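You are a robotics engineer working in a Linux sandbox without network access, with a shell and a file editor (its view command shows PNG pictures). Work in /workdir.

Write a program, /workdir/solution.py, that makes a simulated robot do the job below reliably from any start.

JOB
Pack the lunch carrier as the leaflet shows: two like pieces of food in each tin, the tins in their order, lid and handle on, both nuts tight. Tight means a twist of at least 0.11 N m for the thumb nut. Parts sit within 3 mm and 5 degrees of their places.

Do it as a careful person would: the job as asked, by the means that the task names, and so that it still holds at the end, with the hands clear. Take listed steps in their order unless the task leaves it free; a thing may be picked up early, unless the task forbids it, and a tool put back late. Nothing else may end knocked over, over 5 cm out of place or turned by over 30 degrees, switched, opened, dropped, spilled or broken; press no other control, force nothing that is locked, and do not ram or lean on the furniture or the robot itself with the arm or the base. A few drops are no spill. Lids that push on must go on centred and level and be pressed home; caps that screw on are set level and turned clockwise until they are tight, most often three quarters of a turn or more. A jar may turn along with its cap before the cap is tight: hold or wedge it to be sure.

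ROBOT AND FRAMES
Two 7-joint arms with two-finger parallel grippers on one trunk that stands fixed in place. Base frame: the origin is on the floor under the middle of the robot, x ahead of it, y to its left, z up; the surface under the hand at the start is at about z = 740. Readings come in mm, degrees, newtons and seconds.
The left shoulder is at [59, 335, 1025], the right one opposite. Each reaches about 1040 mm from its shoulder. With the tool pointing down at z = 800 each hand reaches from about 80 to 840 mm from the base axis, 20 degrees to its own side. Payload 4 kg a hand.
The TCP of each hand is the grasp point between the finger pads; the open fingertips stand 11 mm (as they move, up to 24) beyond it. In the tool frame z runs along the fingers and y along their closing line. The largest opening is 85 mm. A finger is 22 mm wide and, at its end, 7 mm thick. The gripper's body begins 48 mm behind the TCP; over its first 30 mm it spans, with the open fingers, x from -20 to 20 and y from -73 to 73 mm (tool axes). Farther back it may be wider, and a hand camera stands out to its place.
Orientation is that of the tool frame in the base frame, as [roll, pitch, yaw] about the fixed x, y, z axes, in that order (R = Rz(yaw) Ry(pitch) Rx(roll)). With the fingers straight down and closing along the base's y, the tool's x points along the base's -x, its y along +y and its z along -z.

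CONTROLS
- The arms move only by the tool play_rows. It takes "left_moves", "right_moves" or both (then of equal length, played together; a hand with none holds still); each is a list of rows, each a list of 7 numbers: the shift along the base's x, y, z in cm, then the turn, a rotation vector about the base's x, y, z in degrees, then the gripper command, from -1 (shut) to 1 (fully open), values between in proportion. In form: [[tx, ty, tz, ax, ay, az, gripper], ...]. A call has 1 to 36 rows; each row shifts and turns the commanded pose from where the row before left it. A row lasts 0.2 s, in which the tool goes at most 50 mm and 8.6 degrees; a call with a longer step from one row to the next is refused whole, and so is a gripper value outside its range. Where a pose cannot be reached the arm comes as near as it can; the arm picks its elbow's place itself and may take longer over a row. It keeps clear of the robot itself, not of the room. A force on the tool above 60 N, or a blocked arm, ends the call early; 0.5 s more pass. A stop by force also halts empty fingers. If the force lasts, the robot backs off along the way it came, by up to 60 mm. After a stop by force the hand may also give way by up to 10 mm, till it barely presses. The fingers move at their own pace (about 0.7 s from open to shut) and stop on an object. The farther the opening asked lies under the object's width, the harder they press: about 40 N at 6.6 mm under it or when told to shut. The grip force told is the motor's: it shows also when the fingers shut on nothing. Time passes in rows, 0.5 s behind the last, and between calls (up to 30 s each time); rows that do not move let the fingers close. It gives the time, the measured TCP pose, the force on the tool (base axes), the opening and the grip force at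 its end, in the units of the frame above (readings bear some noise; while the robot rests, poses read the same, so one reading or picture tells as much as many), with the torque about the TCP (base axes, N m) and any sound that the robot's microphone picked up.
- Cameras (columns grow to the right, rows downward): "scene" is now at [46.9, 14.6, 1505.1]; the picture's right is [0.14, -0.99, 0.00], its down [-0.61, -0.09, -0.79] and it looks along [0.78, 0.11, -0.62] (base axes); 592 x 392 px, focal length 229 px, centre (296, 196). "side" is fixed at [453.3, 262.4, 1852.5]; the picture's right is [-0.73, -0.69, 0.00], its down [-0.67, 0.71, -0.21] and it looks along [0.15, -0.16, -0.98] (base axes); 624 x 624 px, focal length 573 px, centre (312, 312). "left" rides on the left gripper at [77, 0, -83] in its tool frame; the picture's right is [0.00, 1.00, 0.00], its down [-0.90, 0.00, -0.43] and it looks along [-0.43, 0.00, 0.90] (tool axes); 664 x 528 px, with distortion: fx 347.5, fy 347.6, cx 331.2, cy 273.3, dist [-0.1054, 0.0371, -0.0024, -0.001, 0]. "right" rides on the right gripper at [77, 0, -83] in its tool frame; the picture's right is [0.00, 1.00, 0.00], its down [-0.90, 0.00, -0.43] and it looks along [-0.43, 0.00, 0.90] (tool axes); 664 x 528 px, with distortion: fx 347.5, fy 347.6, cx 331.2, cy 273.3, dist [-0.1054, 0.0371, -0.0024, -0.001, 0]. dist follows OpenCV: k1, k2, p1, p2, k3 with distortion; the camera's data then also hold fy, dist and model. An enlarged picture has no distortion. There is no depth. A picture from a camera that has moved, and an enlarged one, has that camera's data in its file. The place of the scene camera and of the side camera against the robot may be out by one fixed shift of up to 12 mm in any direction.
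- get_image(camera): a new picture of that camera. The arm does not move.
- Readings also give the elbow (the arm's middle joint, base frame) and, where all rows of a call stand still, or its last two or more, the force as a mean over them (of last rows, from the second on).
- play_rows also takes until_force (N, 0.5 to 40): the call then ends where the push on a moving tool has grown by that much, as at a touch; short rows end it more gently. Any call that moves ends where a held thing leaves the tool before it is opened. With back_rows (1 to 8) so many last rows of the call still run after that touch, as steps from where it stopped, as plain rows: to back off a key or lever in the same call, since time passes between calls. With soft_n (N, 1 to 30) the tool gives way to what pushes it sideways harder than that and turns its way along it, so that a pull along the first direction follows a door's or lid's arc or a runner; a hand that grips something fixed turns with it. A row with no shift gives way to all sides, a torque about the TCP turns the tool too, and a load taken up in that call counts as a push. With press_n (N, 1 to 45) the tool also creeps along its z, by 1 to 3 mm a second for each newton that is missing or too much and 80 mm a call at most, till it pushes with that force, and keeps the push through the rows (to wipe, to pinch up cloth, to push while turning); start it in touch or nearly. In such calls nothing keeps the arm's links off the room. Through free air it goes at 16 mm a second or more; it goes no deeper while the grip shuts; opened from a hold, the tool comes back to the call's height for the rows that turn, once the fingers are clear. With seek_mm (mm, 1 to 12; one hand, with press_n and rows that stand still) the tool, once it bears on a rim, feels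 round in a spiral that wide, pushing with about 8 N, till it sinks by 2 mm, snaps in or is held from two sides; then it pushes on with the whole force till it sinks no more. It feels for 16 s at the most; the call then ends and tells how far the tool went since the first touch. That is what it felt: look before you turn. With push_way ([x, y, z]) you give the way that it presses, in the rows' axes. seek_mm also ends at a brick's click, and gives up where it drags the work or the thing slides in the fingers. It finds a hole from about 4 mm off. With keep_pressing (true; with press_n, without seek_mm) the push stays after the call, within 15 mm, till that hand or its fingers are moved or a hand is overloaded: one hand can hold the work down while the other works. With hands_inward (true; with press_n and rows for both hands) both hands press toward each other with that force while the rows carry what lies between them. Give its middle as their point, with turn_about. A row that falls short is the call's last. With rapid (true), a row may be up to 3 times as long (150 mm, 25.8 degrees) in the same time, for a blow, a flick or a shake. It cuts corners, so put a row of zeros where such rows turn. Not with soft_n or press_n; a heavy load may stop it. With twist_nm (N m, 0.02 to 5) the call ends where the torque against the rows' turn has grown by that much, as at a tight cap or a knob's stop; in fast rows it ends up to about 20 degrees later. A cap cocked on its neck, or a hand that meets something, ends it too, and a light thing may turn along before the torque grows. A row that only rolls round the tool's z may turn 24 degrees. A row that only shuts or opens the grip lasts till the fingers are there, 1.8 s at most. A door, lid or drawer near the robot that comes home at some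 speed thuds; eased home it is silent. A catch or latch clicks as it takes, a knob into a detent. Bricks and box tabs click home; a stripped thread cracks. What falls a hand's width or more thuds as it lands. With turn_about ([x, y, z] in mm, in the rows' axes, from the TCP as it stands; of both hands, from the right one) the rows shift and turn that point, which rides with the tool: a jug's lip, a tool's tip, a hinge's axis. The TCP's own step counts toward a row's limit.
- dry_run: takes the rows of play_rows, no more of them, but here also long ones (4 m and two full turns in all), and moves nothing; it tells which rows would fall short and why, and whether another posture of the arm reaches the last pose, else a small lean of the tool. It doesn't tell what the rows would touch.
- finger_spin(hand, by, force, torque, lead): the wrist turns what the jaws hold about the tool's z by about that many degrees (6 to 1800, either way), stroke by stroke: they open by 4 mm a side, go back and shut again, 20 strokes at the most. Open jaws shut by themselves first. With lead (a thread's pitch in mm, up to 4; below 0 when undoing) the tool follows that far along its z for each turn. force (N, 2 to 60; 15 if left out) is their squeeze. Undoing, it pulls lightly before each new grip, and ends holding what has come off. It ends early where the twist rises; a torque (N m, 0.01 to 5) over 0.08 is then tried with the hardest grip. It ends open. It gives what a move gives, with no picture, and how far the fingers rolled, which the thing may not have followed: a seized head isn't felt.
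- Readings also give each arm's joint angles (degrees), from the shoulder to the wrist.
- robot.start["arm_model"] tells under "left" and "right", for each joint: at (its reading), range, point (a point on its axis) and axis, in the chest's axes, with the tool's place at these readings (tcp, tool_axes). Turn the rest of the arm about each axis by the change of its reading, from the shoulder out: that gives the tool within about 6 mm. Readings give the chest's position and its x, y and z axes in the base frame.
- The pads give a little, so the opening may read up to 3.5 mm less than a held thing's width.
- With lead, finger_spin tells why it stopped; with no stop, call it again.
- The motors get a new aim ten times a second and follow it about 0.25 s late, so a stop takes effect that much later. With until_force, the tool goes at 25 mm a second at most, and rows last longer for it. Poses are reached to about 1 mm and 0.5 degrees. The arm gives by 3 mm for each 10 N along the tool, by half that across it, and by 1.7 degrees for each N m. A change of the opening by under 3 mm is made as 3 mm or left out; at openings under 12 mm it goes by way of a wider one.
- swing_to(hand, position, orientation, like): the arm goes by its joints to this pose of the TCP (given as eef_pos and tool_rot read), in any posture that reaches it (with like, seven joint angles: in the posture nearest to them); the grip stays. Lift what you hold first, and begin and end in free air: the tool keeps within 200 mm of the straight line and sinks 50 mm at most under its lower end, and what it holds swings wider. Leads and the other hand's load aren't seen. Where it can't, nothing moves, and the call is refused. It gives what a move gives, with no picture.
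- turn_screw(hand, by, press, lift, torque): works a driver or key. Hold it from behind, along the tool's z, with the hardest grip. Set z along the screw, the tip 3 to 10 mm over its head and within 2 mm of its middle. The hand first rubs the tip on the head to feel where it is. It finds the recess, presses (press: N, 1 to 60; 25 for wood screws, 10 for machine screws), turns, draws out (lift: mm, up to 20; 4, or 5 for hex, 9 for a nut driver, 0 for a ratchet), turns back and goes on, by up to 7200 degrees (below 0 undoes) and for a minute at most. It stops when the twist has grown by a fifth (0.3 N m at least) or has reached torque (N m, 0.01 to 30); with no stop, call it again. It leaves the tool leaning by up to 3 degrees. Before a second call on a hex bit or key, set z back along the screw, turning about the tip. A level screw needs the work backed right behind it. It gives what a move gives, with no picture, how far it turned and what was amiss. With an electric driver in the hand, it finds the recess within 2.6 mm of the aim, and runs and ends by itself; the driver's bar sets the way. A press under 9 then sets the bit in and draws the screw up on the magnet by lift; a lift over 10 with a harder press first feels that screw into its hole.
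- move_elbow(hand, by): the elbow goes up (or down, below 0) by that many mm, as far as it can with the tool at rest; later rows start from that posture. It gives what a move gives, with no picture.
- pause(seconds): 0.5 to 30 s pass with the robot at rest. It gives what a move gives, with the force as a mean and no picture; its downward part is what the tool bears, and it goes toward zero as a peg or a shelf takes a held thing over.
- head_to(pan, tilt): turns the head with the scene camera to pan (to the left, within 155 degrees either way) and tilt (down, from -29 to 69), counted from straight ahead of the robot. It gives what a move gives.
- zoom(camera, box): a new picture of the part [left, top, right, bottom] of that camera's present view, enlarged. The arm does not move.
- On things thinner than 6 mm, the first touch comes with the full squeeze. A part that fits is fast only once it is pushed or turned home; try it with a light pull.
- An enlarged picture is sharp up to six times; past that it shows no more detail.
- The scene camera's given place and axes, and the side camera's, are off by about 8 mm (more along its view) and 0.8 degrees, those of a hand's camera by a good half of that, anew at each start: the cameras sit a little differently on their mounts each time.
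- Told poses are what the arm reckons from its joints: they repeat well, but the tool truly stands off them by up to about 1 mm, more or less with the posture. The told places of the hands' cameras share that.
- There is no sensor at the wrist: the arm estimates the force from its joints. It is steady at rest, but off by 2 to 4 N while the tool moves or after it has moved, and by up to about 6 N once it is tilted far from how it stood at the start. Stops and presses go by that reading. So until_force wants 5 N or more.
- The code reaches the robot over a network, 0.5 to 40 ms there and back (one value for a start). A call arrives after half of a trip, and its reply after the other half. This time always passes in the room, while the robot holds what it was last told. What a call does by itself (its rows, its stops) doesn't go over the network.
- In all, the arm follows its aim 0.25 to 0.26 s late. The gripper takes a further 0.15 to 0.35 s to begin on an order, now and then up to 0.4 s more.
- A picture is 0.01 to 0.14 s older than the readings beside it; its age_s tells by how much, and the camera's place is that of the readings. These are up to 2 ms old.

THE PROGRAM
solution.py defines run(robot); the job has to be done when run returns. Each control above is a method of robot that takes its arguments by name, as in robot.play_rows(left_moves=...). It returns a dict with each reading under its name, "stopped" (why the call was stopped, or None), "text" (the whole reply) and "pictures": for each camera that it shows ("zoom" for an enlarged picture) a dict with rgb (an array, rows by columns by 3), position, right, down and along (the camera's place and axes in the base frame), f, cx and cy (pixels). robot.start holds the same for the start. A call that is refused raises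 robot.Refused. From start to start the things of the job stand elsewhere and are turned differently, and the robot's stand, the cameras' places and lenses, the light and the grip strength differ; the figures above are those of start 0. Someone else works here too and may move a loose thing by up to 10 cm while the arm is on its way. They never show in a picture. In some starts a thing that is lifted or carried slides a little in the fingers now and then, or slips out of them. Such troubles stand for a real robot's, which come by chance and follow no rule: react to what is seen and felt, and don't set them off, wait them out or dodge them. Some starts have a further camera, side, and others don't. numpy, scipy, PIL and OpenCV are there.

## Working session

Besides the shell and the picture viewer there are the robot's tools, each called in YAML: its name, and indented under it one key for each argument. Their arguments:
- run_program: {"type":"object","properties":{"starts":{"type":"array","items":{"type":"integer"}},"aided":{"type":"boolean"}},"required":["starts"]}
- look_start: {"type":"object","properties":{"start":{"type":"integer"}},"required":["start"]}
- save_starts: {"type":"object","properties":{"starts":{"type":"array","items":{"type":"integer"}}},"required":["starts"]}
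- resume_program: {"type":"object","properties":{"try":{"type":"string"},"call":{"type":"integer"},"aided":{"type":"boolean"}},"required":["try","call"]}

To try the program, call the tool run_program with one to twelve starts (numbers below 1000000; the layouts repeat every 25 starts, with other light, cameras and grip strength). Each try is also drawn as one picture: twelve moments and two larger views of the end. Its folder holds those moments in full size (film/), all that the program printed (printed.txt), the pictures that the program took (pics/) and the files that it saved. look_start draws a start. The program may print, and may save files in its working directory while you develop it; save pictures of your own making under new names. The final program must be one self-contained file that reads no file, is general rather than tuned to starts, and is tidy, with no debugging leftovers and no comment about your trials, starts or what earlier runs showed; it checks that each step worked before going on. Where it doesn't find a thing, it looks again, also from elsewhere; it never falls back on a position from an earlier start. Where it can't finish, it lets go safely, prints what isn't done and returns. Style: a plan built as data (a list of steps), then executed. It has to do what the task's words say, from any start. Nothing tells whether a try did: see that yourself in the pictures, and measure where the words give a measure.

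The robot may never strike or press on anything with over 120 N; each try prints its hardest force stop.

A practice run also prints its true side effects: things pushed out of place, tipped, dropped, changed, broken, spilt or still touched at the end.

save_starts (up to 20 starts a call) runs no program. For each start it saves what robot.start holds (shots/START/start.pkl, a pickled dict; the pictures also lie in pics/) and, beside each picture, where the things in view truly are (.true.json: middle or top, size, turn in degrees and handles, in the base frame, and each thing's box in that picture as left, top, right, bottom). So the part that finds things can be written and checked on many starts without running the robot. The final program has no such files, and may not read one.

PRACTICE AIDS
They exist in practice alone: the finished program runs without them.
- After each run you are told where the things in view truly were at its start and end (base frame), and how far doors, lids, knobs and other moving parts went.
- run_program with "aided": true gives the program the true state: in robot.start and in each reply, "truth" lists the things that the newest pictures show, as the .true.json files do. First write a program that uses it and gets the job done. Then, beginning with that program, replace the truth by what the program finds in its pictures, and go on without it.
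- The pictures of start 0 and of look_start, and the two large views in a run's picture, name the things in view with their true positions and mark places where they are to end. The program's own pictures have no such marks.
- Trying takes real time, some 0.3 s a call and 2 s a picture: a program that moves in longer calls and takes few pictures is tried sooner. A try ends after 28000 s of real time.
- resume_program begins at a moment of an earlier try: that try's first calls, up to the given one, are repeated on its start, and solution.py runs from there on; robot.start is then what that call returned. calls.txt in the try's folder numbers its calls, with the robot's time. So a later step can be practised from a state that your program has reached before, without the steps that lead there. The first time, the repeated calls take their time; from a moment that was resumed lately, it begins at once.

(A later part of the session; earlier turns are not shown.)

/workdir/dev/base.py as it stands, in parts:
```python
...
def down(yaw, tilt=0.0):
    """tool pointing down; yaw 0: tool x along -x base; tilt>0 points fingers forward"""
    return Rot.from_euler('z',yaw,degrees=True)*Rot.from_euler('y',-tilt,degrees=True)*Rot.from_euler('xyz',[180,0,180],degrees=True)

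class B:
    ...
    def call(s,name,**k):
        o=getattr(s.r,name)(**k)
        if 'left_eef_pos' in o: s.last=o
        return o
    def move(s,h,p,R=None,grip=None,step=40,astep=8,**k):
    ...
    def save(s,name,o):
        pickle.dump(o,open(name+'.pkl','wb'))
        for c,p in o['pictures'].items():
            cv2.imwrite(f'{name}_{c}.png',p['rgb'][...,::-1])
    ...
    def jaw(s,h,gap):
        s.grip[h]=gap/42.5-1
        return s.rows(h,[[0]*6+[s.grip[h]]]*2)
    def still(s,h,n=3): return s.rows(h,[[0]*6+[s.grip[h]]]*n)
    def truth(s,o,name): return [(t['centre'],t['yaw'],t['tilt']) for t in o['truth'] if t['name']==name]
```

View /workdir/dev/m1.png

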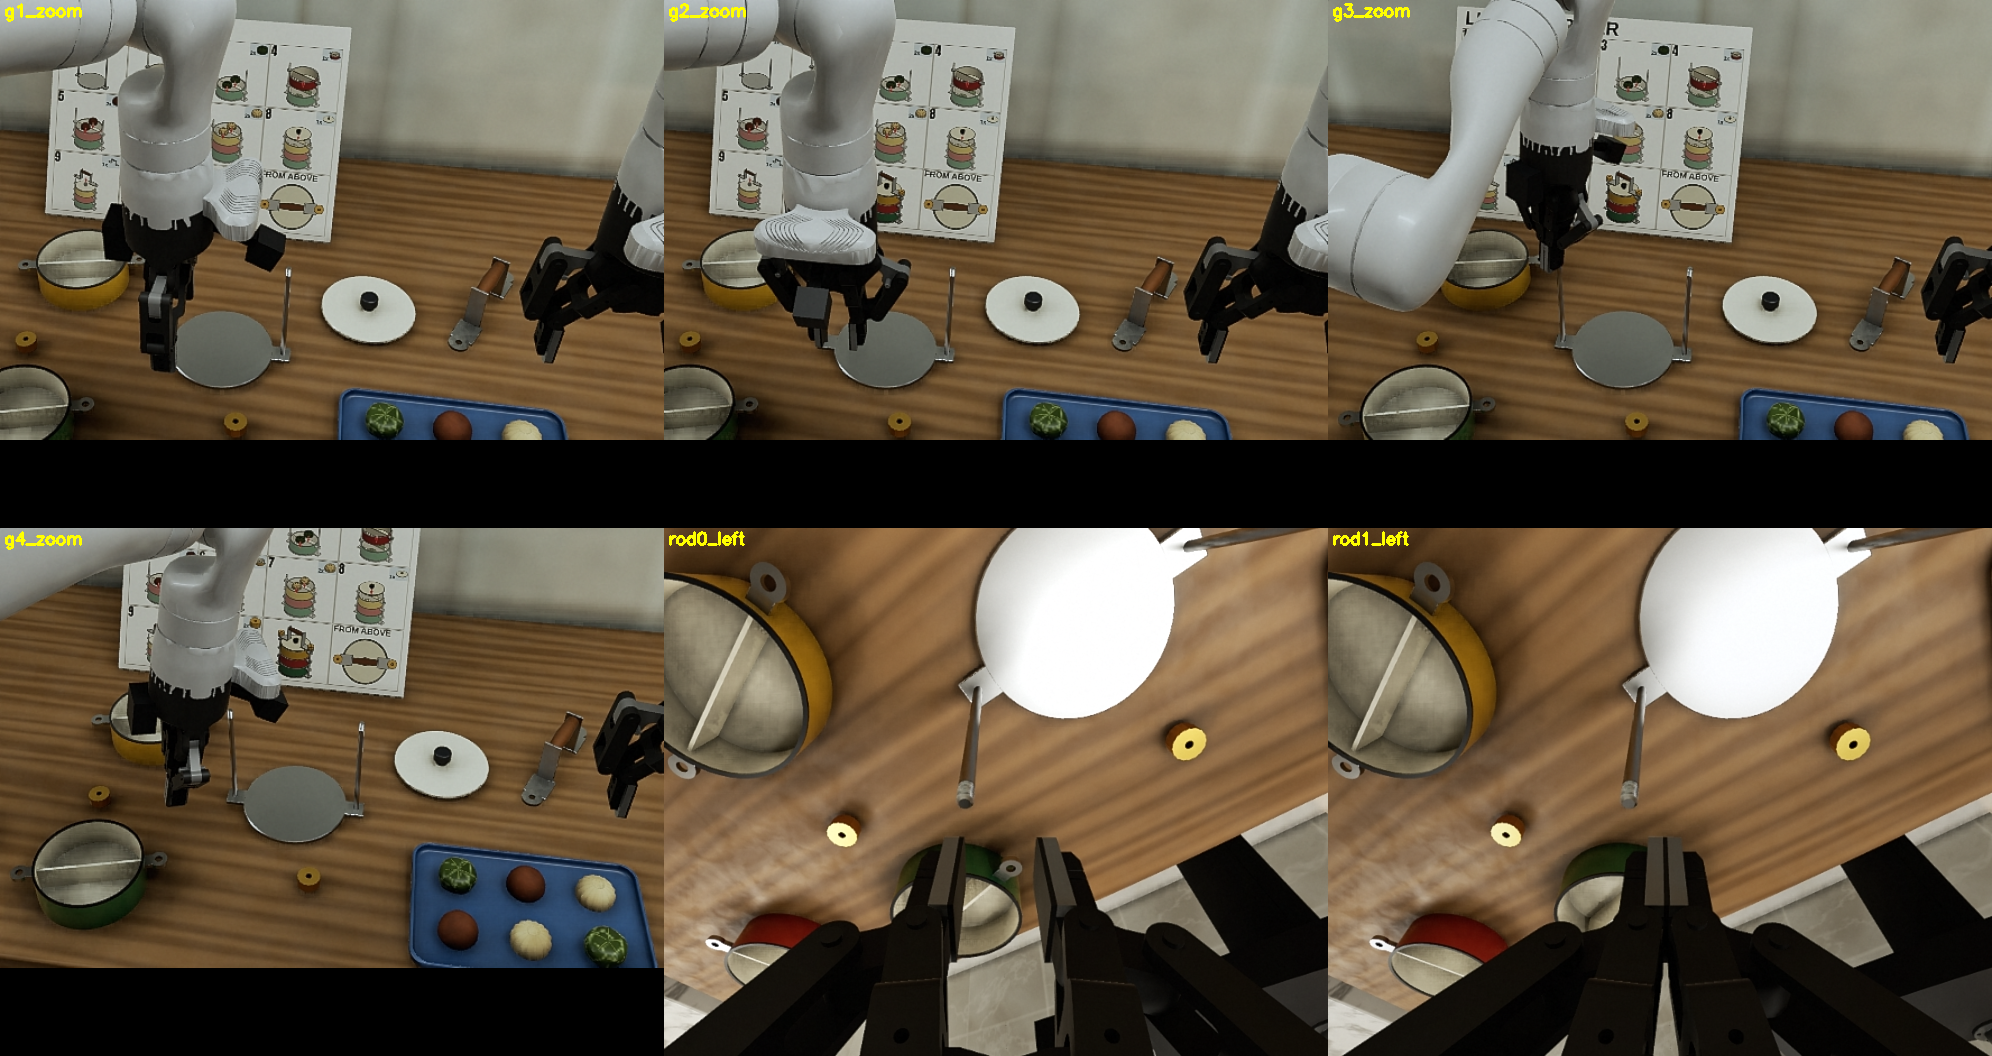

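```bash
cd /workdir; python3 - <<'E'
import pickle, numpy as np, glob, json, re
from scipy.spatial.transform import Rotation as Rot
np.set_printoptions(precision=3,suppress=True,linewidth=200)
for f in ['runs/003_start0/leaf1.pkl','runs/003_start0/leaf2.pkl','runs/005_start0/rod0.pkl','runs/005_start0/rod1.pkl']:
    o=pickle.load(open(f,'rb')); print(o.keys(), o['text'])
P={'tin_top':([619.6, 305.8, 880.7],[179.5, -25.6, -179.8]),'tin_side':([508.6, 285.0, 857.8],[-179.8, 30.0, -164.9]),'frame_top':([666.6, 219.3, 1014.0], [-179.9, -10.0, -179.8]),'frame_side':([584.5, 101.5, 936.7],[180.0, 35.0, -180.0]),'nut_top':([581.8, 92.1, 965.3],[179.9, -23.3, 179.9]),'nut_side':([546.5, 68.8, 853.1],[-179.6, 25.0, -179.8])}
for k,(p,r) in P.items():
    c=pickle.load(open(f'runs/004_start0/{k}.pkl','rb'))['pictures']['zoom']; R=Rot.from_euler('xyz',r,degrees=True)
    print(k,R.inv().apply(c['position']-p),R.inv().apply(c['along']))
c=pickle.load(open(f'runs/005_start0/rod0.pkl','rb'))['pictures']['left'];R=Rot.from_euler('xyz',[179.3, 7.4, -35.2],degrees=True)
print(R.inv().apply(c['position']-[712.4, 175.8, 912.0]),R.inv().apply(c['along']))
for i in (0,4,6,13):
    s=pickle.load(open(f'shots/{i}/start.pkl','rb'))
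    for h in('left','right'):
        m=s['arm_model'][h]; print(i,h,np.array(m['tcp'])+s['chest position']-s[h+'_eef_pos'], m['point'][1], s[h+'_elbow'])
E
```

```text
dict_keys(['stopped', 'text', 'taken', 'truth', 'pictures']) taken
dict_keys(['stopped', 'text', 'taken', 'truth', 'pictures']) taken
dict_keys(['stopped', 'text', 'taken', 'truth', 'pictures']) taken
dict_keys(['stopped', 'text', 'taken', 'truth', 'pictures']) taken
tin_top [ 76.648  -0.575 -80.823] [-0.429  0.001  0.904]
tin_side [ 78.567  -0.3   -81.849] [-0.429  0.001  0.903]
frame_top [ 77.065  -0.826 -81.149] [-0.428  0.002  0.904]
frame_side [ 78.414  -0.9   -81.885] [-0.429  0.003  0.904]
nut_top [ 77.115  -0.526 -81.223] [-0.429  0.001  0.904]
nut_side [ 78.464  -0.601 -81.604] [-0.429  0.001  0.903]
[ 76.884   0.898 -81.174] [-0.432  0.001  0.902]
0 left [0.  0.2 0.3] [59.1, 335.3, 0.0] [213.2, 361.9, 1416.2]
0 right [0.2 0.1 0.2] [58.0, -335.0, 0.0] [246.0, -414.0, 1392.9]
4 left [-0.3  0.1  0. ] [63.8, 326.2, 0.0] [274.0, 524.9, 1330.2]
4 right [-0.2  0.1  0.1] [61.6, -335.1, 0.0] [218.9, -286.9, 1411.9]
6 left [0.  0.3 0.1] [62.7, 334.7, 0.0] [239.1, 236.0, 1394.0]
6 right [ 0.2  0.1 -0.1] [57.9, -335.0, 0.0] [255.9, -422.0, 1386.0]
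13 left [ 0.3  0.1 -0.2] [59.3, 335.3, 0.0] [154.0, 349.9, 1434.0]
13 right [ 0.1  0.1 -0.2] [60.8, -335.3, 0.0] [203.0, -316.2, 1420.0]
```

```bash
cd /workdir; cat >> dev/base.py <<'E'

def ori(yaw,tilt=0.0,az=0.0):
    """tool down with given yaw; fingers leaned by tilt toward azimuth az"""
    a=np.radians(az)
    return Rot.from_rotvec(np.radians(tilt)*np.array([np.sin(a),-np.cos(a),0]))*down(yaw)
E
cat dev/base.py > solution.py; cat >> solution.py <<'E'

def run(robot):
    b=B(robot); h='left'
    b.jaw(h,25)
    b.move(h,[640,175,930],ori(90))
    o=b.move(h,[735,175,925],ori(170,12,-10)); print(o['left_joint angles'])
    b.move(h,[735,175,872]); b.still(h)
    o=b.call('get_image',camera=h); b.save('rod0',o)
    b.jaw(h,0); b.still(h)
    o=b.call('get_image',camera=h); b.save('rod1',o); print(b.truth(o,'carrier frame'))
    b.move(h,[735,175,900],step=10); b.still(h)
    o=b.call('zoom',camera='scene',box=[230,140,380,260]); b.save('g3',o); print(b.truth(o,'carrier frame'))
    o=b.move(h,[690,120,900],ori(110,12,-70),step=20); b.still(h); print(o['left_joint angles'])
    o=b.call('zoom',camera='scene',box=[230,160,380,280]); b.save('g4',o); print(b.truth(o,'carrier frame'))
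    o=b.move(h,[630,160,900],ori(80,12,-100),step=20); b.still(h); print(o['left_joint angles'])
    b.move(h,[630,160,872],step=10); b.still(h)
    o=b.call('zoom',camera='scene',box=[230,160,380,280]); b.save('g5',o); print(b.truth(o,'carrier frame'))
    b.jaw(h,30)
    b.move(h,[630,160,950])
    b.move(h,[600,300,980])
E
```

```text
(no output)
```

run_program:
  starts: [0]
  aided: true

```text
start 0: the program ran to its end; ended at 27 s after 23 calls; force stops 0; side effects: none; picture: runs/006_start0/film.png
truly, at the start (base frame, mm): carrier frame middle [735.0, 100.0, 813.0], turned -90.0 degrees; green tin middle [587.0, 306.0, 760.0], turned -75.0 degrees; stuffed vine leaf middle [575.0, -245.0, 755.0], turned -10.0 degrees; stuffed vine leaf middle [645.0, -95.0, 755.0], turned 30.0 degrees; red tin middle [618.0, 531.0, 760.0], turned 19.0 degrees; kibbeh dome middle [575.0, -95.0, 757.0], turned -90.0 degrees; kibbeh dome middle [645.0, -170.0, 757.0], turned 70.0 degrees; yellow tin middle [836.0, 301.0, 760.0], turned -78.0 degrees; semolina biscuit middle [575.0, -170.0, 755.0], turned -50.0 degrees; semolina biscuit middle [645.0, -245.0, 755.0], turned 110.0 degrees; carrier lid middle [827.0, -78.0, 754.0], turned 79.0 degrees; carrier handle middle [854.0, -225.0, 771.0], turned -28.0 degrees; thumb nut middle [706.0, 338.0, 748.0], turned -123.0 degrees; thumb nut middle [619.0, 68.0, 748.0], turned -17.0 degrees; blue platter middle [610.0, -170.0, 746.0], turned -90.0 degrees
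truly, at the end (base frame, mm): carrier frame middle [624.0, 95.0, 813.0], turned -96.0 degrees; green tin middle [587.0, 306.0, 760.0], turned -75.0 degrees; stuffed vine leaf middle [575.0, -245.0, 755.0], turned -10.0 degrees; stuffed vine leaf middle [645.0, -95.0, 755.0], turned 30.0 degrees; red tin middle [618.0, 531.0, 760.0], turned 19.0 degrees; kibbeh dome middle [575.0, -95.0, 757.0], turned -90.0 degrees; kibbeh dome middle [645.0, -170.0, 757.0], turned 70.0 degrees; yellow tin middle [836.0, 301.0, 760.0], turned -78.0 degrees; semolina biscuit middle [575.0, -170.0, 755.0], turned -50.0 degrees; semolina biscuit middle [645.0, -245.0, 755.0], turned 110.0 degrees; carrier lid middle [827.0, -78.0, 754.0], turned 79.0 degrees; carrier handle middle [854.0, -225.0, 771.0], turned -28.0 degrees; thumb nut middle [706.0, 338.0, 748.0], turned -123.0 degrees; thumb nut middle [587.0, 36.0, 752.0], turned -33.0 degrees; blue platter middle [610.0, -170.0, 746.0], turned -90.0 degrees
 gap 25.0 t 4.6 []
move left [735 175 925] -> [735.4, 175.5, 923.4] [-180.0, -11.8, -10.1] F [-0.7, -1.1, 0.8] gap 25.0 t 7.3 []
[17.6, 50.1, 11.3, 52.8, -9.2, 66.0, 1.9]
move left [735 175 872] -> [735.1, 174.6, 872.3] [-179.8, -12.2, -10.3] F [-0.2, -0.4, 0.2] gap 25.0 t 8.2 []
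rows left 3 [ 0.    0.    0.    0.    0.    0.   -0.41] {} -> [735.0, 174.9, 872.5] [-179.8, -12.2, -10.3] F [0.1, 0.0, -0.6] T [-0.1, -0.09, 0.11] gap 25.0 0.1 t 9.3 None []
rows left 2 [ 0.  0.  0.  0.  0.  0. -1.] {} -> [734.9, 174.4, 872.5] [-179.8, -12.2, -10.3] F [0.2, -1.8, -0.3] T [0.0, -0.02, 0.11] gap 5.9 39.5 t 10.9 None []
rows left 3 [ 0.  0.  0.  0.  0.  0. -1.] {} -> [734.9, 174.4, 872.5] [-179.8, -12.2, -10.3] F [0.2, -2.2, -0.4] T [0.04, -0.04, 0.14] gap 5.9 39.1 t 12.0 None []
[([735.0, 100.0, 813.0], -90.0, 0)]
move left [735 175 900] -> [734.7, 176.1, 899.2] [-179.5, -12.2, -10.4] F [-0.3, 0.0, -6.1] gap 5.9 t 13.5 []
rows left 3 [ 0.  0.  0.  0.  0.  0. -1.] {} -> [734.7, 176.0, 899.4] [-179.5, -12.2, -10.4] F [-0.1, -0.2, -6.0] T [0.36, -0.06, -0.03] gap 5.9 40.1 t 14.6 None []
[([735.0, 102.0, 839.0], -90.0, 1)]
move left [690 120 900] -> [689.8, 120.3, 902.0] [179.9, -11.7, -69.9] F [1.2, 2.2, -3.2] gap 5.5 t 16.7 []
rows left 3 [ 0.  0.  0.  0.  0.  0. -1.] {} -> [689.6, 120.2, 902.1] [179.9, -11.7, -69.8] F [0.4, 2.7, -2.9] T [-0.1, -0.01, -0.12] gap 5.5 38.3 t 17.9 None []
[11.1, 50.8, -6.6, 55.4, -4.9, 67.3, 56.6]
[([668.0, 63.0, 822.0], -103.0, 9)]
move left [630 160 900] -> [630.3, 159.3, 899.8] [179.7, -12.2, -99.9] F [1.1, -0.6, -3.0] gap 5.5 t 19.4 []
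rows left 3 [ 0.  0.  0.  0.  0.  0. -1.] {} -> [630.6, 159.6, 899.5] [179.6, -12.3, -99.9] F [0.9, 0.8, -0.6] T [-0.05, 0.01, -0.07] gap 5.5 38.0 t 20.5 None []
[2.8, 46.9, -15.6, 65.6, -0.9, 68.1, 86.7]
move left [630 160 872] -> [631.4, 162.1, 884.2] [-180.0, -12.1, -99.8] F [-3.5, 4.1, 16.7] gap 5.5 t 21.6 []
rows left 3 [ 0.  0.  0.  0.  0.  0. -1.] {} -> [631.4, 162.1, 884.2] [-180.0, -12.1, -99.9] F [-3.4, 4.2, 16.2] T [0.22, -0.02, -0.05] gap 5.5 38.2 t 22.7 None []
[([624.0, 95.0, 813.0], -96.0, 0)]
rows left 2 [ 0.    0.    0.    0.    0.    0.   -0.29] {} -> [631.5, 161.9, 884.5] [179.7, -12.1, -100.0] F [-1.4, 0.5, -1.5] T [-0.07, -0.21, -0.06] gap 30.0 0.1 t 25.1 None []
move left [630 160 950] -> [627.4, 157.5, 936.7] [179.7, -12.0, -100.0] F [0.1, 1.4, -0.5] gap 30.0 t 26.1 []
move left [600 300 980] -> [600.5, 299.6, 980.5] [179.8, -12.2, -100.0] F [-0.7, -1.0, 0.2] gap 30.0 t 27.4 []
```

```bash
cd /workdir; cat > dev/base.py <<'E'
import numpy as np, cv2, pickle, time
from scipy.spatial.transform import Rotation as Rot
np.set_printoptions(precision=2,suppress=True,linewidth=200)
DOWN=Rot.from_euler('xyz',[180,0,180],degrees=True)
SH={'left':np.array([60,330,1025.]),'right':np.array([60,-330,1025.])}
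def rz(a): return Rot.from_euler('z',a,degrees=True)
def ori(yaw,tilt=0.0,az=0.0):
    a=np.radians(az)
    return Rot.from_rotvec(np.radians(tilt)*np.array([np.sin(a),-np.cos(a),0]))*rz(yaw)*DOWN
def split(R):
    z=R.apply([0,0,1]); ax=np.cross([0,0,-1],z); s=np.linalg.norm(ax)
    t=ax/s*np.arctan2(s,-z[2]) if s>1e-9 else np.zeros(3)
    x=(Rot.from_rotvec(-t)*R).apply([-1,0,0])
    return np.degrees(np.arctan2(x[1],x[0])),t
def azim(h,p,R):
    w=np.array(p)-309.5*R.apply([0,0,1])-SH[h]; return np.degrees(np.arctan2(w[1],w[0]))
def reach(h,p,R): return np.linalg.norm(np.array(p)-309.5*R.apply([0,0,1])-SH[h])
def unit(a): return np.array([np.cos(np.radians(a)),np.sin(np.radians(a)),0])
def tip(g): return 24.3-13.3*(g/85)**2.3
class B:
    def __init__(s, robot, grip=None):
        s.r=robot; s.last=robot.start; s.grip=grip or {'left':1.0,'right':1.0}
        s.cmd={h:s.pose(h) for h in ('left','right')}; s.T={}; s.note(robot.start); s.quiet=False
    def note(s,o):
        if o.get('truth'):
            new={}
            for t in o['truth']: new.setdefault(t['name'],[]).append(t)
            s.T.update(new)
    def pose(s,h):
        return np.array(s.last[h+'_eef_pos'],float), Rot.from_euler('xyz',s.last[h+'_tool_rot'],degrees=True)
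    def sync(s,h): s.cmd[h]=s.pose(h)
    def call(s,name,**k):
        o=getattr(s.r,name)(**k)
        if 'left_eef_pos' in o: s.last=o
        s.note(o)
        return o
    def show(s,tag,h,o):
        extra=[l for l in o['text'].split('\n') if not l.startswith(('left','right','time_s','chest','head'))]
        if not s.quiet: print(tag,h[0],'->',o[h+'_eef_pos'],o[h+'_tool_rot'],'F',o.get(h+'_mean force',o[h+'_force']),'T',o[h+'_torque'],'gap',o[h+'_finger_gap'],o[h+'_finger_force'],'J',o[h+'_joint angles'],'t',o['time_s'],o['stopped'] or '',extra or '')
    def move(s,h,p,R=None,step=40,astep=8,still=0,**k):
        p0,R0=s.cmd[h]; p=np.array(p,float)
        if R is None: R=R0
        y0,t0=split(R0); y1,t1=split(R)
        j7=s.last[h+'_joint angles'][6]; psi=180-j7 if h=='left' else 180+j7
        a0=azim(h,p0,R0); a1=azim(h,p,R)
        y0=y0+360*np.round((a0+psi-y0)/360); y1=a1+(y1-a1)%360
        if abs((y1-y0+180)%360-180)<15: y1=y0+(y1-y0+180)%360-180
        ang=np.hypot(y1-y0,np.degrees(np.linalg.norm(t1-t0)))
        n=max(1,int(np.ceil(max(np.linalg.norm(p-p0)/step,ang/astep))))
        Rs=[Rot.from_rotvec(t0+(t1-t0)*i/n)*rz(y0+(y1-y0)*i/n)*DOWN for i in range(n+1)]
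        rows=[[*map(float,(p-p0)/n/10),*map(float,(Rs[i+1]*Rs[i].inv()).as_rotvec(degrees=True)),s.grip[h]] for i in range(n)]+[[0]*6+[s.grip[h]]]*still
        s.cmd[h]=(p,R)
        for i in range(0,len(rows),36):
            o=s.call('play_rows',**{h+'_moves':rows[i:i+36]},**k)
            if o['stopped']: s.sync(h); break
        s.show(f'move {p} r{reach(h,p,R):.0f} {k or ""}',h,o)
        return o
    def by(s,h,d,**k): return s.move(h,s.cmd[h][0]+d,**k)
    def rows(s,h,rows,**k):
        o=s.call('play_rows',**{h+'_moves':[list(map(float,r)) for r in rows]},**k)
        s.show(f'rows {len(rows)} {np.array(rows[0])} {k or ""}',h,o)
        return o
    def jaw(s,h,gap):
        s.grip[h]=gap/42.5-1
        return s.rows(h,[[0]*6+[s.grip[h]]]*2)
    def still(s,h,n=3): return s.rows(h,[[0]*6+[s.grip[h]]]*n)
    def truth(s,*names):
        for n in names: print('   TRUE',n,[(t['centre'],t['yaw'],t['tilt'],t['foot_top_z']) for t in s.T.get(n,[])])
    def save(s,name,o,h=None):
        o=dict(o); o['reading']={k:v for k,v in s.last.items() if k not in('pictures','truth')}; o['hand']=h
        pickle.dump(o,open(name+'.pkl','wb'))
        for c,p in o['pictures'].items(): cv2.imwrite(f'{name}.png',p['rgb'][...,::-1])
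    def snap(s,h,name):
        o=s.call('get_image',camera=h); s.save(name,o,h); return o
    def zoom(s,h,box,name):
        o=s.call('zoom',camera=h,box=box); s.save(name,o,h); return o
    def lookpose(s,X,dist,R):
        al=R.apply([-0.43,0,0.903]); c=np.array(X,float)-al*dist
        return c-R.apply([77,0,-82]),R
    def zoomat(s,h,X,size,name):
        p,R=s.pose(h); c=p+R.apply([77,0,-82]); d=R.inv().apply(np.array(X,float)-c)
        z=d@[-0.43,0,0.903]; u=331+347*d[1]/z; v=273+347*(d@[-0.903,0,-0.43])/z
        w=max(56,size*347/z/2)
        return s.zoom(h,[float(max(0,u-w)),float(max(0,v-w*.8)),float(min(664,u+w)),float(min(528,v+w*.8))],name)
    def scene(s,X,size,name,cam='scene'):
        c=s.r.start['pictures'][cam] if cam in s.r.start.get('pictures',{}) else s.call('get_image',camera=cam)['pictures'][cam]
        s.r.start.setdefault('pictures',{})[cam]=c
        d=np.array(X)-c['position']; z=d@c['along']; u=c['cx']+c['f']*d@c['right']/z; v=c['cy']+c['f']*d@c['down']/z; w=max(50,size*c['f']/z/2)
        k=c['rgb'].shape[0]/c['rgb'].shape[1]
        return s.zoom(cam,[float(u-w),float(v-w*k),float(u+w),float(v+w*k)],name)
E
cat dev/base.py > solution.py; cat >> solution.py <<'E'

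def run(robot):
    b=B(robot)
    for h,y in(('left',330),('right',-200)):
        sg=1 if h=='left' else -1
        p=[520,y,1000]; R=ori(180)
        try:
            o=b.call('swing_to',hand=h,position=p,orientation=[180,0,0],like=[0,25,0,85,0,70,0]); b.sync(h); b.show('swing',h,o)
        except robot.Refused as e:
            print('refused',e); b.move(h,p,R)
        for g in (85,50,0):
            b.jaw(h,g)
            b.snap(h,f'fing_{h}_{g}')
            b.zoom(h,[110,200,554,528],f'fingz_{h}_{g}')
        b.jaw(h,85)
    h='left'
    G=np.array(b.T['green tin'][0]['centre'])
    for i,(yaw,t,az,d) in enumerate([(180,0,0,220),(100,0,0,220),(45,0,0,220),(260,0,0,220),(315,0,0,220),(180,25,0,200),(180,25,0,320),(60,20,60,240),(290,20,-70,240)]):
        b.move(h,*b.lookpose(G,d,ori(yaw,t,az)),still=2); b.zoomat(h,G,210,f'tin{i}')
        if i==0: b.snap(h,'tinplain')
    Fm=np.array(b.T['carrier frame'][0]['centre']); Fm[2]=800
    b.move(h,[560,300,1000],ori(180))
    for i,(yaw,t,az,d) in enumerate([(170,25,-15,300),(165,40,-15,290),(80,25,-10,300),(260,25,-20,300),(30,20,-10,310)]):
        b.move(h,*b.lookpose(Fm,d,ori(yaw,t,az)),still=2); b.zoomat(h,Fm,290,f'frame{i}')
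    b.move(h,[450,450,1050],ori(180))
    h='right'
    L=np.array(b.T['carrier lid'][0]['centre'])
    for i,(yaw,t,az,d) in enumerate([(200,35,20,220),(110,30,20,240),(290,30,20,240),(50,30,20,260),(200,50,20,220)]):
        b.move(h,*b.lookpose(L,d,ori(yaw,t,az)),still=2); b.zoomat(h,L,170,f'lid{i}')
    H=np.array(b.T['carrier handle'][0]['centre'])
    for i,(yaw,t,az,d) in enumerate([(190,35,10,240),(100,30,10,260),(280,30,10,260),(50,35,30,280),(190,50,10,240)]):
        b.move(h,*b.lookpose(H,d,ori(yaw,t,az)),still=2); b.zoomat(h,H,220,f'handle{i}')
    b.move(h,[520,-200,950],ori(180))
    for d in ([0,0,-3],[0,0,-3],[0,0,-3],[1,0,-1],[0,1,-1],[-1,0,-1],[0,0,-20],[0,0,-20],[20,0,0],[0,20,0],[0,0,30]):
        b.by(h,d,step=5); b.still(h,2)
E
```

```text
(no output)
```

run_program:
  starts: [0,4,6]
  aided: true

```text
start 0: the program ran to its end; ended at 159 s after 96 calls; force stops 0; side effects: none; picture: runs/007_start0/film.png
truly, at the start (base frame, mm): carrier frame middle [735.0, 100.0, 813.0], turned -90.0 degrees; green tin middle [587.0, 306.0, 760.0], turned -75.0 degrees; stuffed vine leaf middle [575.0, -245.0, 755.0], turned -10.0 degrees; stuffed vine leaf middle [645.0, -95.0, 755.0], turned 30.0 degrees; red tin middle [618.0, 531.0, 760.0], turned 19.0 degrees; kibbeh dome middle [575.0, -95.0, 757.0], turned -90.0 degrees; kibbeh dome middle [645.0, -170.0, 757.0], turned 70.0 degrees; yellow tin middle [836.0, 301.0, 760.0], turned -78.0 degrees; semolina biscuit middle [575.0, -170.0, 755.0], turned -50.0 degrees; semolina biscuit middle [645.0, -245.0, 755.0], turned 110.0 degrees; carrier lid middle [827.0, -78.0, 754.0], turned 79.0 degrees; carrier handle middle [854.0, -225.0, 771.0], turned -28.0 degrees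; thumb nut middle [706.0, 338.0, 748.0], turned -123.0 degrees; thumb nut middle [619.0, 68.0, 748.0], turned -17.0 degrees; blue platter middle [610.0, -170.0, 746.0], turned -90.0 degrees
truly, at the end (base frame, mm): carrier frame middle [735.0, 100.0, 813.0], turned -90.0 degrees; green tin middle [587.0, 306.0, 760.0], turned -75.0 degrees; stuffed vine leaf middle [575.0, -245.0, 755.0], turned -10.0 degrees; stuffed vine leaf middle [645.0, -95.0, 755.0], turned 30.0 degrees; red tin middle [618.0, 531.0, 760.0], turned 19.0 degrees; kibbeh dome middle [575.0, -95.0, 757.0], turned -90.0 degrees; kibbeh dome middle [645.0, -170.0, 757.0], turned 70.0 degrees; yellow tin middle [836.0, 301.0, 760.0], turned -78.0 degrees; semolina biscuit middle [575.0, -170.0, 755.0], turned -50.0 degrees; semolina biscuit middle [645.0, -245.0, 755.0], turned 110.0 degrees; carrier lid middle [827.0, -78.0, 754.0], turned 79.0 degrees; carrier handle middle [854.0, -225.0, 771.0], turned -28.0 degrees; thumb nut middle [706.0, 338.0, 748.0], turned -123.0 degrees; thumb nut middle [619.0, 68.0, 748.0], turned -17.0 degrees; blue platter middle [610.0, -170.0, 746.0], turned -90.0 degrees
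1.0, 62.5, -16.2] t 144.8  
rows 2 [0. 0. 0. 0. 0. 0. 1.]  r -> [519.7, -201.3, 940.3] [-180.0, 0.1, 0.2] F [-0.56, 0.01, 0.87] T [-0.03, -0.19, 0.09] gap 85.0 0.1 J [14.2, 28.3, -1.9, 89.3, 1.0, 62.5, -16.2] t 145.7  
move [ 520. -199.  938.] r528  r -> [518.5, -201.4, 939.3] [-180.0, 0.1, 0.2] F [-0.2, 0.0, 0.1] T [-0.07, -0.22, 0.04] gap 85.0 0.1 J [14.2, 28.2, -1.9, 89.6, 1.0, 62.2, -16.2] t 146.4  
rows 2 [0. 0. 0. 0. 0. 0. 1.]  r -> [518.6, -201.4, 939.4] [-180.0, 0.1, 0.2] F [-0.24, 0.05, 0.04] T [-0.07, -0.21, 0.04] gap 85.0 0.0 J [14.2, 28.2, -1.9, 89.6, 1.0, 62.2, -16.2] t 147.4  
move [ 520. -199.  918.] r519  r -> [518.4, -201.5, 919.5] [-180.0, 0.1, 0.2] F [-0.7, 1.5, -0.2] T [-0.19, -0.11, 0.11] gap 85.0 0.1 J [14.2, 29.5, -1.9, 91.6, 1.0, 59.0, -16.3] t 148.7  
rows 2 [0. 0. 0. 0. 0. 0. 1.]  r -> [518.3, -201.5, 919.7] [-180.0, 0.1, 0.2] F [-0.61, 1.55, -0.23] T [-0.18, -0.09, 0.11] gap 85.0 0.2 J [14.2, 29.5, -1.9, 91.6, 1.0, 59.0, -16.3] t 149.6  
move [ 520. -199.  898.] r512  r -> [518.0, -201.4, 899.1] [-180.0, 0.1, 0.2] F [-1.6, -0.4, 0.7] T [0.06, -0.37, 0.08] gap 85.0 0.1 J [14.3, 31.0, -1.8, 93.2, 1.1, 55.9, -16.3] t 150.9  
rows 2 [0. 0. 0. 0. 0. 0. 1.]  r -> [518.1, -201.4, 899.5] [-180.0, 0.1, 0.2] F [-1.61, -0.42, 0.74] T [0.08, -0.38, 0.09] gap 85.0 0.0 J [14.3, 31.0, -1.9, 93.2, 1.1, 55.9, -16.3] t 151.9  
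move [ 540. -199.  898.] r530  r -> [538.1, -201.6, 899.4] [-180.0, 0.1, 0.1] F [-2.2, -0.2, -0.3] T [-0.19, -0.33, 0.03] gap 85.0 0.0 J [13.8, 33.2, -1.7, 89.1, 1.0, 57.8, -15.6] t 153.2  
rows 2 [0. 0. 0. 0. 0. 0. 1.]  r -> [537.9, -201.4, 899.5] [-180.0, 0.1, 0.2] F [-2.23, -0.2, -0.07] T [-0.17, -0.34, 0.03] gap 85.0 0.0 J [13.8, 33.2, -1.7, 89.2, 1.1, 57.7, -15.6] t 154.1  
move [ 540. -179.  898.] r535  r -> [537.7, -180.8, 898.5] [-180.0, 0.1, 0.2] F [-2.2, -1.1, 0.2] T [0.06, -0.4, 0.02] gap 85.0 0.0 J [16.1, 33.9, -1.7, 88.1, 1.1, 58.2, -17.9] t 155.4  
rows 2 [0. 0. 0. 0. 0. 0. 1.]  r -> [537.8, -181.1, 898.8] [-180.0, 0.1, 0.2] F [-2.15, -1.09, 0.23] T [0.06, -0.4, 0.01] gap 85.0 0.2 J [16.0, 33.8, -1.8, 88.1, 1.1, 58.2, -17.9] t 156.3  
move [ 540. -179.  928.] r546  r -> [538.3, -181.4, 929.7] [-179.9, 0.0, 0.2] F [-2.5, 1.8, -0.4] T [-0.22, -0.52, -0.11] gap 85.0 0.0 J [16.0, 31.8, -1.8, 85.4, 1.0, 62.8, -17.8] t 158.1  
rows 2 [0. 0. 0. 0. 0. 0. 1.]  r -> [538.1, -181.3, 929.2] [-180.0, 0.1, 0.2] F [-2.47, 1.85, -0.33] T [-0.22, -0.52, -0.11] gap 85.0 0.1 J [16.0, 31.8, -1.8, 85.4, 1.0, 62.8, -17.8] t 159.0

start 4: the program ran to its end; ended at 159 s after 96 calls; force stops 0; side effects: none; picture: runs/007_start4/film.png
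truly, at the start (base frame, mm): carrier frame middle [697.0, 290.0, 813.0], turned 109.0 degrees; green tin middle [530.0, 391.0, 760.0], turned 92.0 degrees; stuffed vine leaf middle [510.0, -95.0, 755.0], turned -14.0 degrees; stuffed vine leaf middle [589.0, 50.0, 755.0], turned 26.0 degrees; red tin middle [639.0, 697.0, 760.0], turned -154.0 degrees; kibbeh dome middle [519.0, 55.0, 757.0], turned -94.0 degrees; kibbeh dome middle [584.0, -25.0, 757.0], turned 66.0 degrees; yellow tin middle [712.0, 499.0, 760.0], turned -174.0 degrees; semolina biscuit middle [514.0, -20.0, 755.0], turned -54.0 degrees; semolina biscuit middle [580.0, -99.0, 755.0], turned 106.0 degrees; carrier lid middle [786.0, 40.0, 754.0], turned -98.0 degrees; carrier handle middle [727.0, -173.0, 771.0], turned -135.0 degrees; thumb nut middle [557.0, 179.0, 748.0], turned -47.0 degrees; thumb nut middle [836.0, 186.0, 748.0], turned 142.0 degrees; blue platter middle [549.0, -22.0, 746.0], turned -94.0 degrees
truly, at the end (base frame, mm): carrier frame middle [697.0, 290.0, 813.0], turned 109.0 degrees; green tin middle [530.0, 391.0, 760.0], turned 92.0 degrees; stuffed vine leaf middle [510.0, -95.0, 755.0], turned -14.0 degrees; stuffed vine leaf middle [589.0, 50.0, 755.0], turned 26.0 degrees; red tin middle [639.0, 697.0, 760.0], turned -154.0 degrees; kibbeh dome middle [519.0, 55.0, 757.0], turned -94.0 degrees; kibbeh dome middle [584.0, -25.0, 757.0], turned 66.0 degrees; yellow tin middle [712.0, 499.0, 760.0], turned -174.0 degrees; semolina biscuit middle [514.0, -20.0, 755.0], turned -54.0 degrees; semolina biscuit middle [580.0, -99.0, 755.0], turned 106.0 degrees; carrier lid middle [786.0, 40.0, 754.0], turned -98.0 degrees; carrier handle middle [727.0, -173.0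, 771.0], turned -135.0 degrees; thumb nut middle [557.0, 179.0, 748.0], turned -47.0 degrees; thumb nut middle [836.0, 186.0, 748.0], turned 142.0 degrees; blue platter middle [549.0, -22.0, 746.0], turned -94.0 degrees
-6.4, 63.0, -10.0] t 144.9  
rows 2 [0. 0. 0. 0. 0. 0. 1.]  r -> [519.6, -201.5, 941.1] [179.9, 0.1, -0.2] F [-0.23, 0.22, 0.3] T [0.11, -0.11, 0.14] gap 84.9 0.2 J [23.5, 28.3, 12.3, 89.6, -6.5, 63.0, -10.0] t 145.8  
move [ 520. -199.  938.] r528  r -> [518.9, -201.9, 939.6] [179.9, 0.1, -0.2] F [-0.9, 0.2, -0.6] T [0.14, -0.21, 0.16] gap 84.9 0.1 J [23.6, 28.3, 12.3, 89.8, -6.5, 62.7, -9.9] t 146.6  
rows 2 [0. 0. 0. 0. 0. 0. 1.]  r -> [518.9, -201.9, 939.8] [179.9, 0.1, -0.2] F [-0.86, 0.16, -0.61] T [0.14, -0.21, 0.15] gap 84.9 0.1 J [23.5, 28.3, 12.3, 89.8, -6.5, 62.7, -9.9] t 147.5  
move [ 520. -199.  918.] r519  r -> [518.9, -201.6, 919.6] [179.9, 0.2, -0.2] F [-0.3, 1.3, 0.6] T [-0.18, -0.12, 0.19] gap 84.9 0.0 J [23.3, 29.7, 12.0, 91.7, -6.8, 59.6, -9.7] t 148.8  
rows 2 [0. 0. 0. 0. 0. 0. 1.]  r -> [518.9, -201.7, 920.0] [179.9, 0.1, -0.2] F [-0.27, 1.31, 0.63] T [-0.17, -0.12, 0.2] gap 84.9 0.1 J [23.4, 29.6, 12.0, 91.7, -6.8, 59.6, -9.7] t 149.8  
move [ 520. -199.  898.] r512  r -> [518.9, -201.5, 899.5] [179.9, 0.2, -0.2] F [-1.0, 1.3, -0.8] T [-0.13, -0.25, 0.28] gap 84.9 0.0 J [23.1, 31.2, 11.6, 93.3, -7.2, 56.4, -9.4] t 151.1  
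rows 2 [0. 0. 0. 0. 0. 0. 1.]  r -> [519.0, -201.5, 899.6] [179.9, 0.1, -0.2] F [-0.98, 1.35, -0.74] T [-0.14, -0.26, 0.27] gap 84.9 0.1 J [23.1, 31.1, 11.7, 93.3, -7.1, 56.4, -9.4] t 152.1  
move [ 540. -199.  898.] r530  r -> [538.6, -201.4, 900.2] [179.9, 0.2, -0.2] F [-2.2, 0.7, -0.1] T [-0.15, -0.3, 0.03] gap 85.2 0.0 J [22.2, 33.3, 11.6, 89.3, -7.4, 58.4, -8.8] t 153.4  
rows 2 [0. 0. 0. 0. 0. 0. 1.]  r -> [538.5, -201.4, 900.1] [179.9, 0.1, -0.2] F [-2.25, 0.74, -0.12] T [-0.17, -0.31, 0.01] gap 85.2 0.2 J [22.2, 33.2, 11.6, 89.3, -7.4, 58.3, -8.8] t 154.3  
move [ 540. -179.  898.] r535  r -> [539.2, -181.6, 899.6] [179.9, 0.2, -0.2] F [-0.2, 0.5, -1.0] T [-0.12, -0.19, 0.03] gap 85.2 0.1 J [24.2, 34.0, 11.4, 88.0, -7.3, 58.9, -11.1] t 155.7  
rows 2 [0. 0. 0. 0. 0. 0. 1.]  r -> [539.2, -181.8, 899.8] [179.9, 0.1, -0.2] F [-0.23, 0.51, -1.08] T [-0.12, -0.19, 0.04] gap 85.2 0.0 J [24.2, 33.9, 11.4, 88.1, -7.4, 58.9, -11.1] t 156.6  
move [ 540. -179.  928.] r546  r -> [538.9, -181.9, 929.7] [179.9, 0.1, -0.2] F [-1.0, 1.1, -1.3] T [-0.2, -0.2, -0.1] gap 85.2 0.1 J [24.3, 31.9, 11.6, 85.5, -6.8, 63.4, -11.6] t 158.3  
rows 2 [0. 0. 0. 0. 0. 0. 1.]  r -> [538.9, -181.9, 929.7] [179.9, 0.2, -0.2] F [-0.91, 1.1, -1.29] T [-0.2, -0.18, -0.09] gap 85.2 0.1 J [24.3, 32.0, 11.6, 85.4, -6.8, 63.5, -11.6] t 159.3

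start 6: the program ran to its end; ended at 159 s after 96 calls; force stops 0; side effects: none; picture: runs/007_start6/film.png
truly, at the start (base frame, mm): carrier frame middle [717.0, 183.0, 813.0], turned 157.0 degrees; green tin middle [621.0, 417.0, 760.0], turned -77.0 degrees; stuffed vine leaf middle [575.0, -145.0, 755.0], turned -10.0 degrees; stuffed vine leaf middle [645.0, 5.0, 755.0], turned 30.0 degrees; red tin middle [686.0, 676.0, 760.0], turned -135.0 degrees; kibbeh dome middle [575.0, 5.0, 757.0], turned -90.0 degrees; kibbeh dome middle [645.0, -70.0, 757.0], turned 70.0 degrees; yellow tin middle [788.0, 417.0, 760.0], turned -83.0 degrees; semolina biscuit middle [575.0, -70.0, 755.0], turned -50.0 degrees; semolina biscuit middle [645.0, -145.0, 755.0], turned 110.0 degrees; carrier lid middle [816.0, -12.0, 754.0], turned -100.0 degrees; carrier handle middle [860.0, -161.0, 771.0], turned -144.0 degrees; thumb nut middle [536.0, 155.0, 748.0], turned -39.0 degrees; thumb nut middle [566.0, 99.0, 748.0], turned 45.0 degrees; blue platter middle [610.0, -70.0, 746.0], turned -90.0 degrees
truly, at the end (base frame, mm): carrier frame middle [717.0, 183.0, 813.0], turned 157.0 degrees; green tin middle [621.0, 417.0, 760.0], turned -77.0 degrees; stuffed vine leaf middle [575.0, -145.0, 755.0], turned -10.0 degrees; stuffed vine leaf middle [645.0, 5.0, 755.0], turned 30.0 degrees; red tin middle [686.0, 676.0, 760.0], turned -135.0 degrees; kibbeh dome middle [575.0, 5.0, 757.0], turned -90.0 degrees; kibbeh dome middle [645.0, -70.0, 757.0], turned 70.0 degrees; yellow tin middle [788.0, 417.0, 760.0], turned -83.0 degrees; semolina biscuit middle [575.0, -70.0, 755.0], turned -50.0 degrees; semolina biscuit middle [645.0,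 -145.0, 755.0], turned 110.0 degrees; carrier lid middle [816.0, -12.0, 754.0], turned -100.0 degrees; carrier handle middle [860.0, -161.0, 771.0], turned -144.0 degrees; thumb nut middle [536.0, 155.0, 748.0], turned -39.0 degrees; thumb nut middle [566.0, 99.0, 748.0], turned 45.0 degrees; blue platter middle [610.0, -70.0, 746.0], turned -90.0 degrees
.9] t 144.7  
rows 2 [0. 0. 0. 0. 0. 0. 1.]  r -> [521.2, -200.7, 941.1] [-179.9, -0.1, -0.1] F [-0.7, -1.44, 1.07] T [0.27, -0.23, 0.1] gap 85.2 0.1 J [10.7, 28.6, -7.2, 89.0, 3.8, 62.5, -18.9] t 145.6  
move [ 520. -199.  938.] r528  r -> [520.0, -200.6, 940.0] [-179.9, -0.1, -0.1] F [0.3, -0.9, 0.7] T [0.22, -0.05, 0.0] gap 85.2 0.1 J [10.7, 28.6, -7.2, 89.3, 3.8, 62.2, -18.9] t 146.3  
rows 2 [0. 0. 0. 0. 0. 0. 1.]  r -> [520.2, -200.6, 940.2] [-179.9, -0.1, -0.1] F [0.54, -0.88, 0.81] T [0.27, -0.06, 0.0] gap 85.2 0.0 J [10.7, 28.5, -7.2, 89.3, 3.8, 62.2, -18.9] t 147.2  
move [ 520. -199.  918.] r519  r -> [519.8, -200.9, 919.8] [-179.9, -0.1, 0.0] F [0.1, -1.2, 0.6] T [0.24, -0.09, -0.02] gap 85.2 0.0 J [10.9, 29.9, -7.1, 91.2, 4.0, 59.1, -19.1] t 148.5  
rows 2 [0. 0. 0. 0. 0. 0. 1.]  r -> [519.9, -200.9, 920.2] [-179.9, -0.1, 0.0] F [0.16, -1.29, 0.62] T [0.25, -0.09, -0.02] gap 85.2 0.1 J [10.8, 29.8, -7.1, 91.2, 4.0, 59.1, -19.1] t 149.4  
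move [ 520. -199.  898.] r512  r -> [519.3, -200.8, 899.4] [-179.9, -0.1, 0.0] F [0.6, -1.8, 0.7] T [0.27, -0.08, 0.05] gap 85.2 0.0 J [11.0, 31.3, -6.9, 93.0, 4.2, 55.8, -19.3] t 150.7  
rows 2 [0. 0. 0. 0. 0. 0. 1.]  r -> [519.5, -200.7, 899.8] [-179.9, -0.1, 0.0] F [0.71, -1.65, 0.69] T [0.25, -0.06, 0.06] gap 85.2 0.0 J [11.0, 31.3, -6.9, 93.0, 4.2, 55.8, -19.3] t 151.6  
move [ 540. -199.  898.] r530  r -> [540.0, -201.1, 900.0] [-179.9, -0.1, -0.1] F [-1.2, -0.3, -0.2] T [-0.02, -0.28, -0.15] gap 85.2 0.0 J [10.6, 33.5, -6.7, 88.8, 4.2, 57.9, -18.5] t 152.9  
rows 2 [0. 0. 0. 0. 0. 0. 1.]  r -> [539.7, -200.9, 900.3] [-179.9, -0.1, 0.0] F [-1.29, -0.4, -0.24] T [-0.02, -0.3, -0.14] gap 85.2 0.0 J [10.7, 33.4, -6.7, 88.9, 4.3, 57.8, -18.6] t 153.8  
move [ 540. -179.  898.] r535  r -> [539.7, -181.0, 899.6] [-179.9, -0.1, 0.0] F [-0.1, -0.7, 0.2] T [0.16, -0.3, -0.03] gap 85.2 0.1 J [12.9, 34.1, -6.6, 87.7, 4.3, 58.3, -20.7] t 155.1  
rows 2 [0. 0. 0. 0. 0. 0. 1.]  r -> [539.8, -181.2, 899.8] [-179.9, -0.1, -0.1] F [-0.08, -0.75, 0.09] T [0.16, -0.32, -0.04] gap 85.2 0.0 J [12.9, 34.1, -6.7, 87.7, 4.3, 58.3, -20.7] t 156.0  
move [ 540. -179.  928.] r546  r -> [539.7, -180.2, 930.2] [-179.9, -0.2, -0.1] F [-0.5, -1.4, -0.3] T [0.35, -0.19, -0.04] gap 85.2 0.0 J [12.9, 32.1, -6.8, 85.1, 4.0, 62.8, -20.5] t 157.7  
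rows 2 [0. 0. 0. 0. 0. 0. 1.]  r -> [539.7, -180.2, 929.8] [-179.9, -0.1, -0.1] F [-0.37, -1.46, -0.36] T [0.37, -0.21, -0.03] gap 85.2 0.1 J [12.9, 32.1, -6.8, 85.1, 4.0, 62.9, -20.5] t 158.6
```

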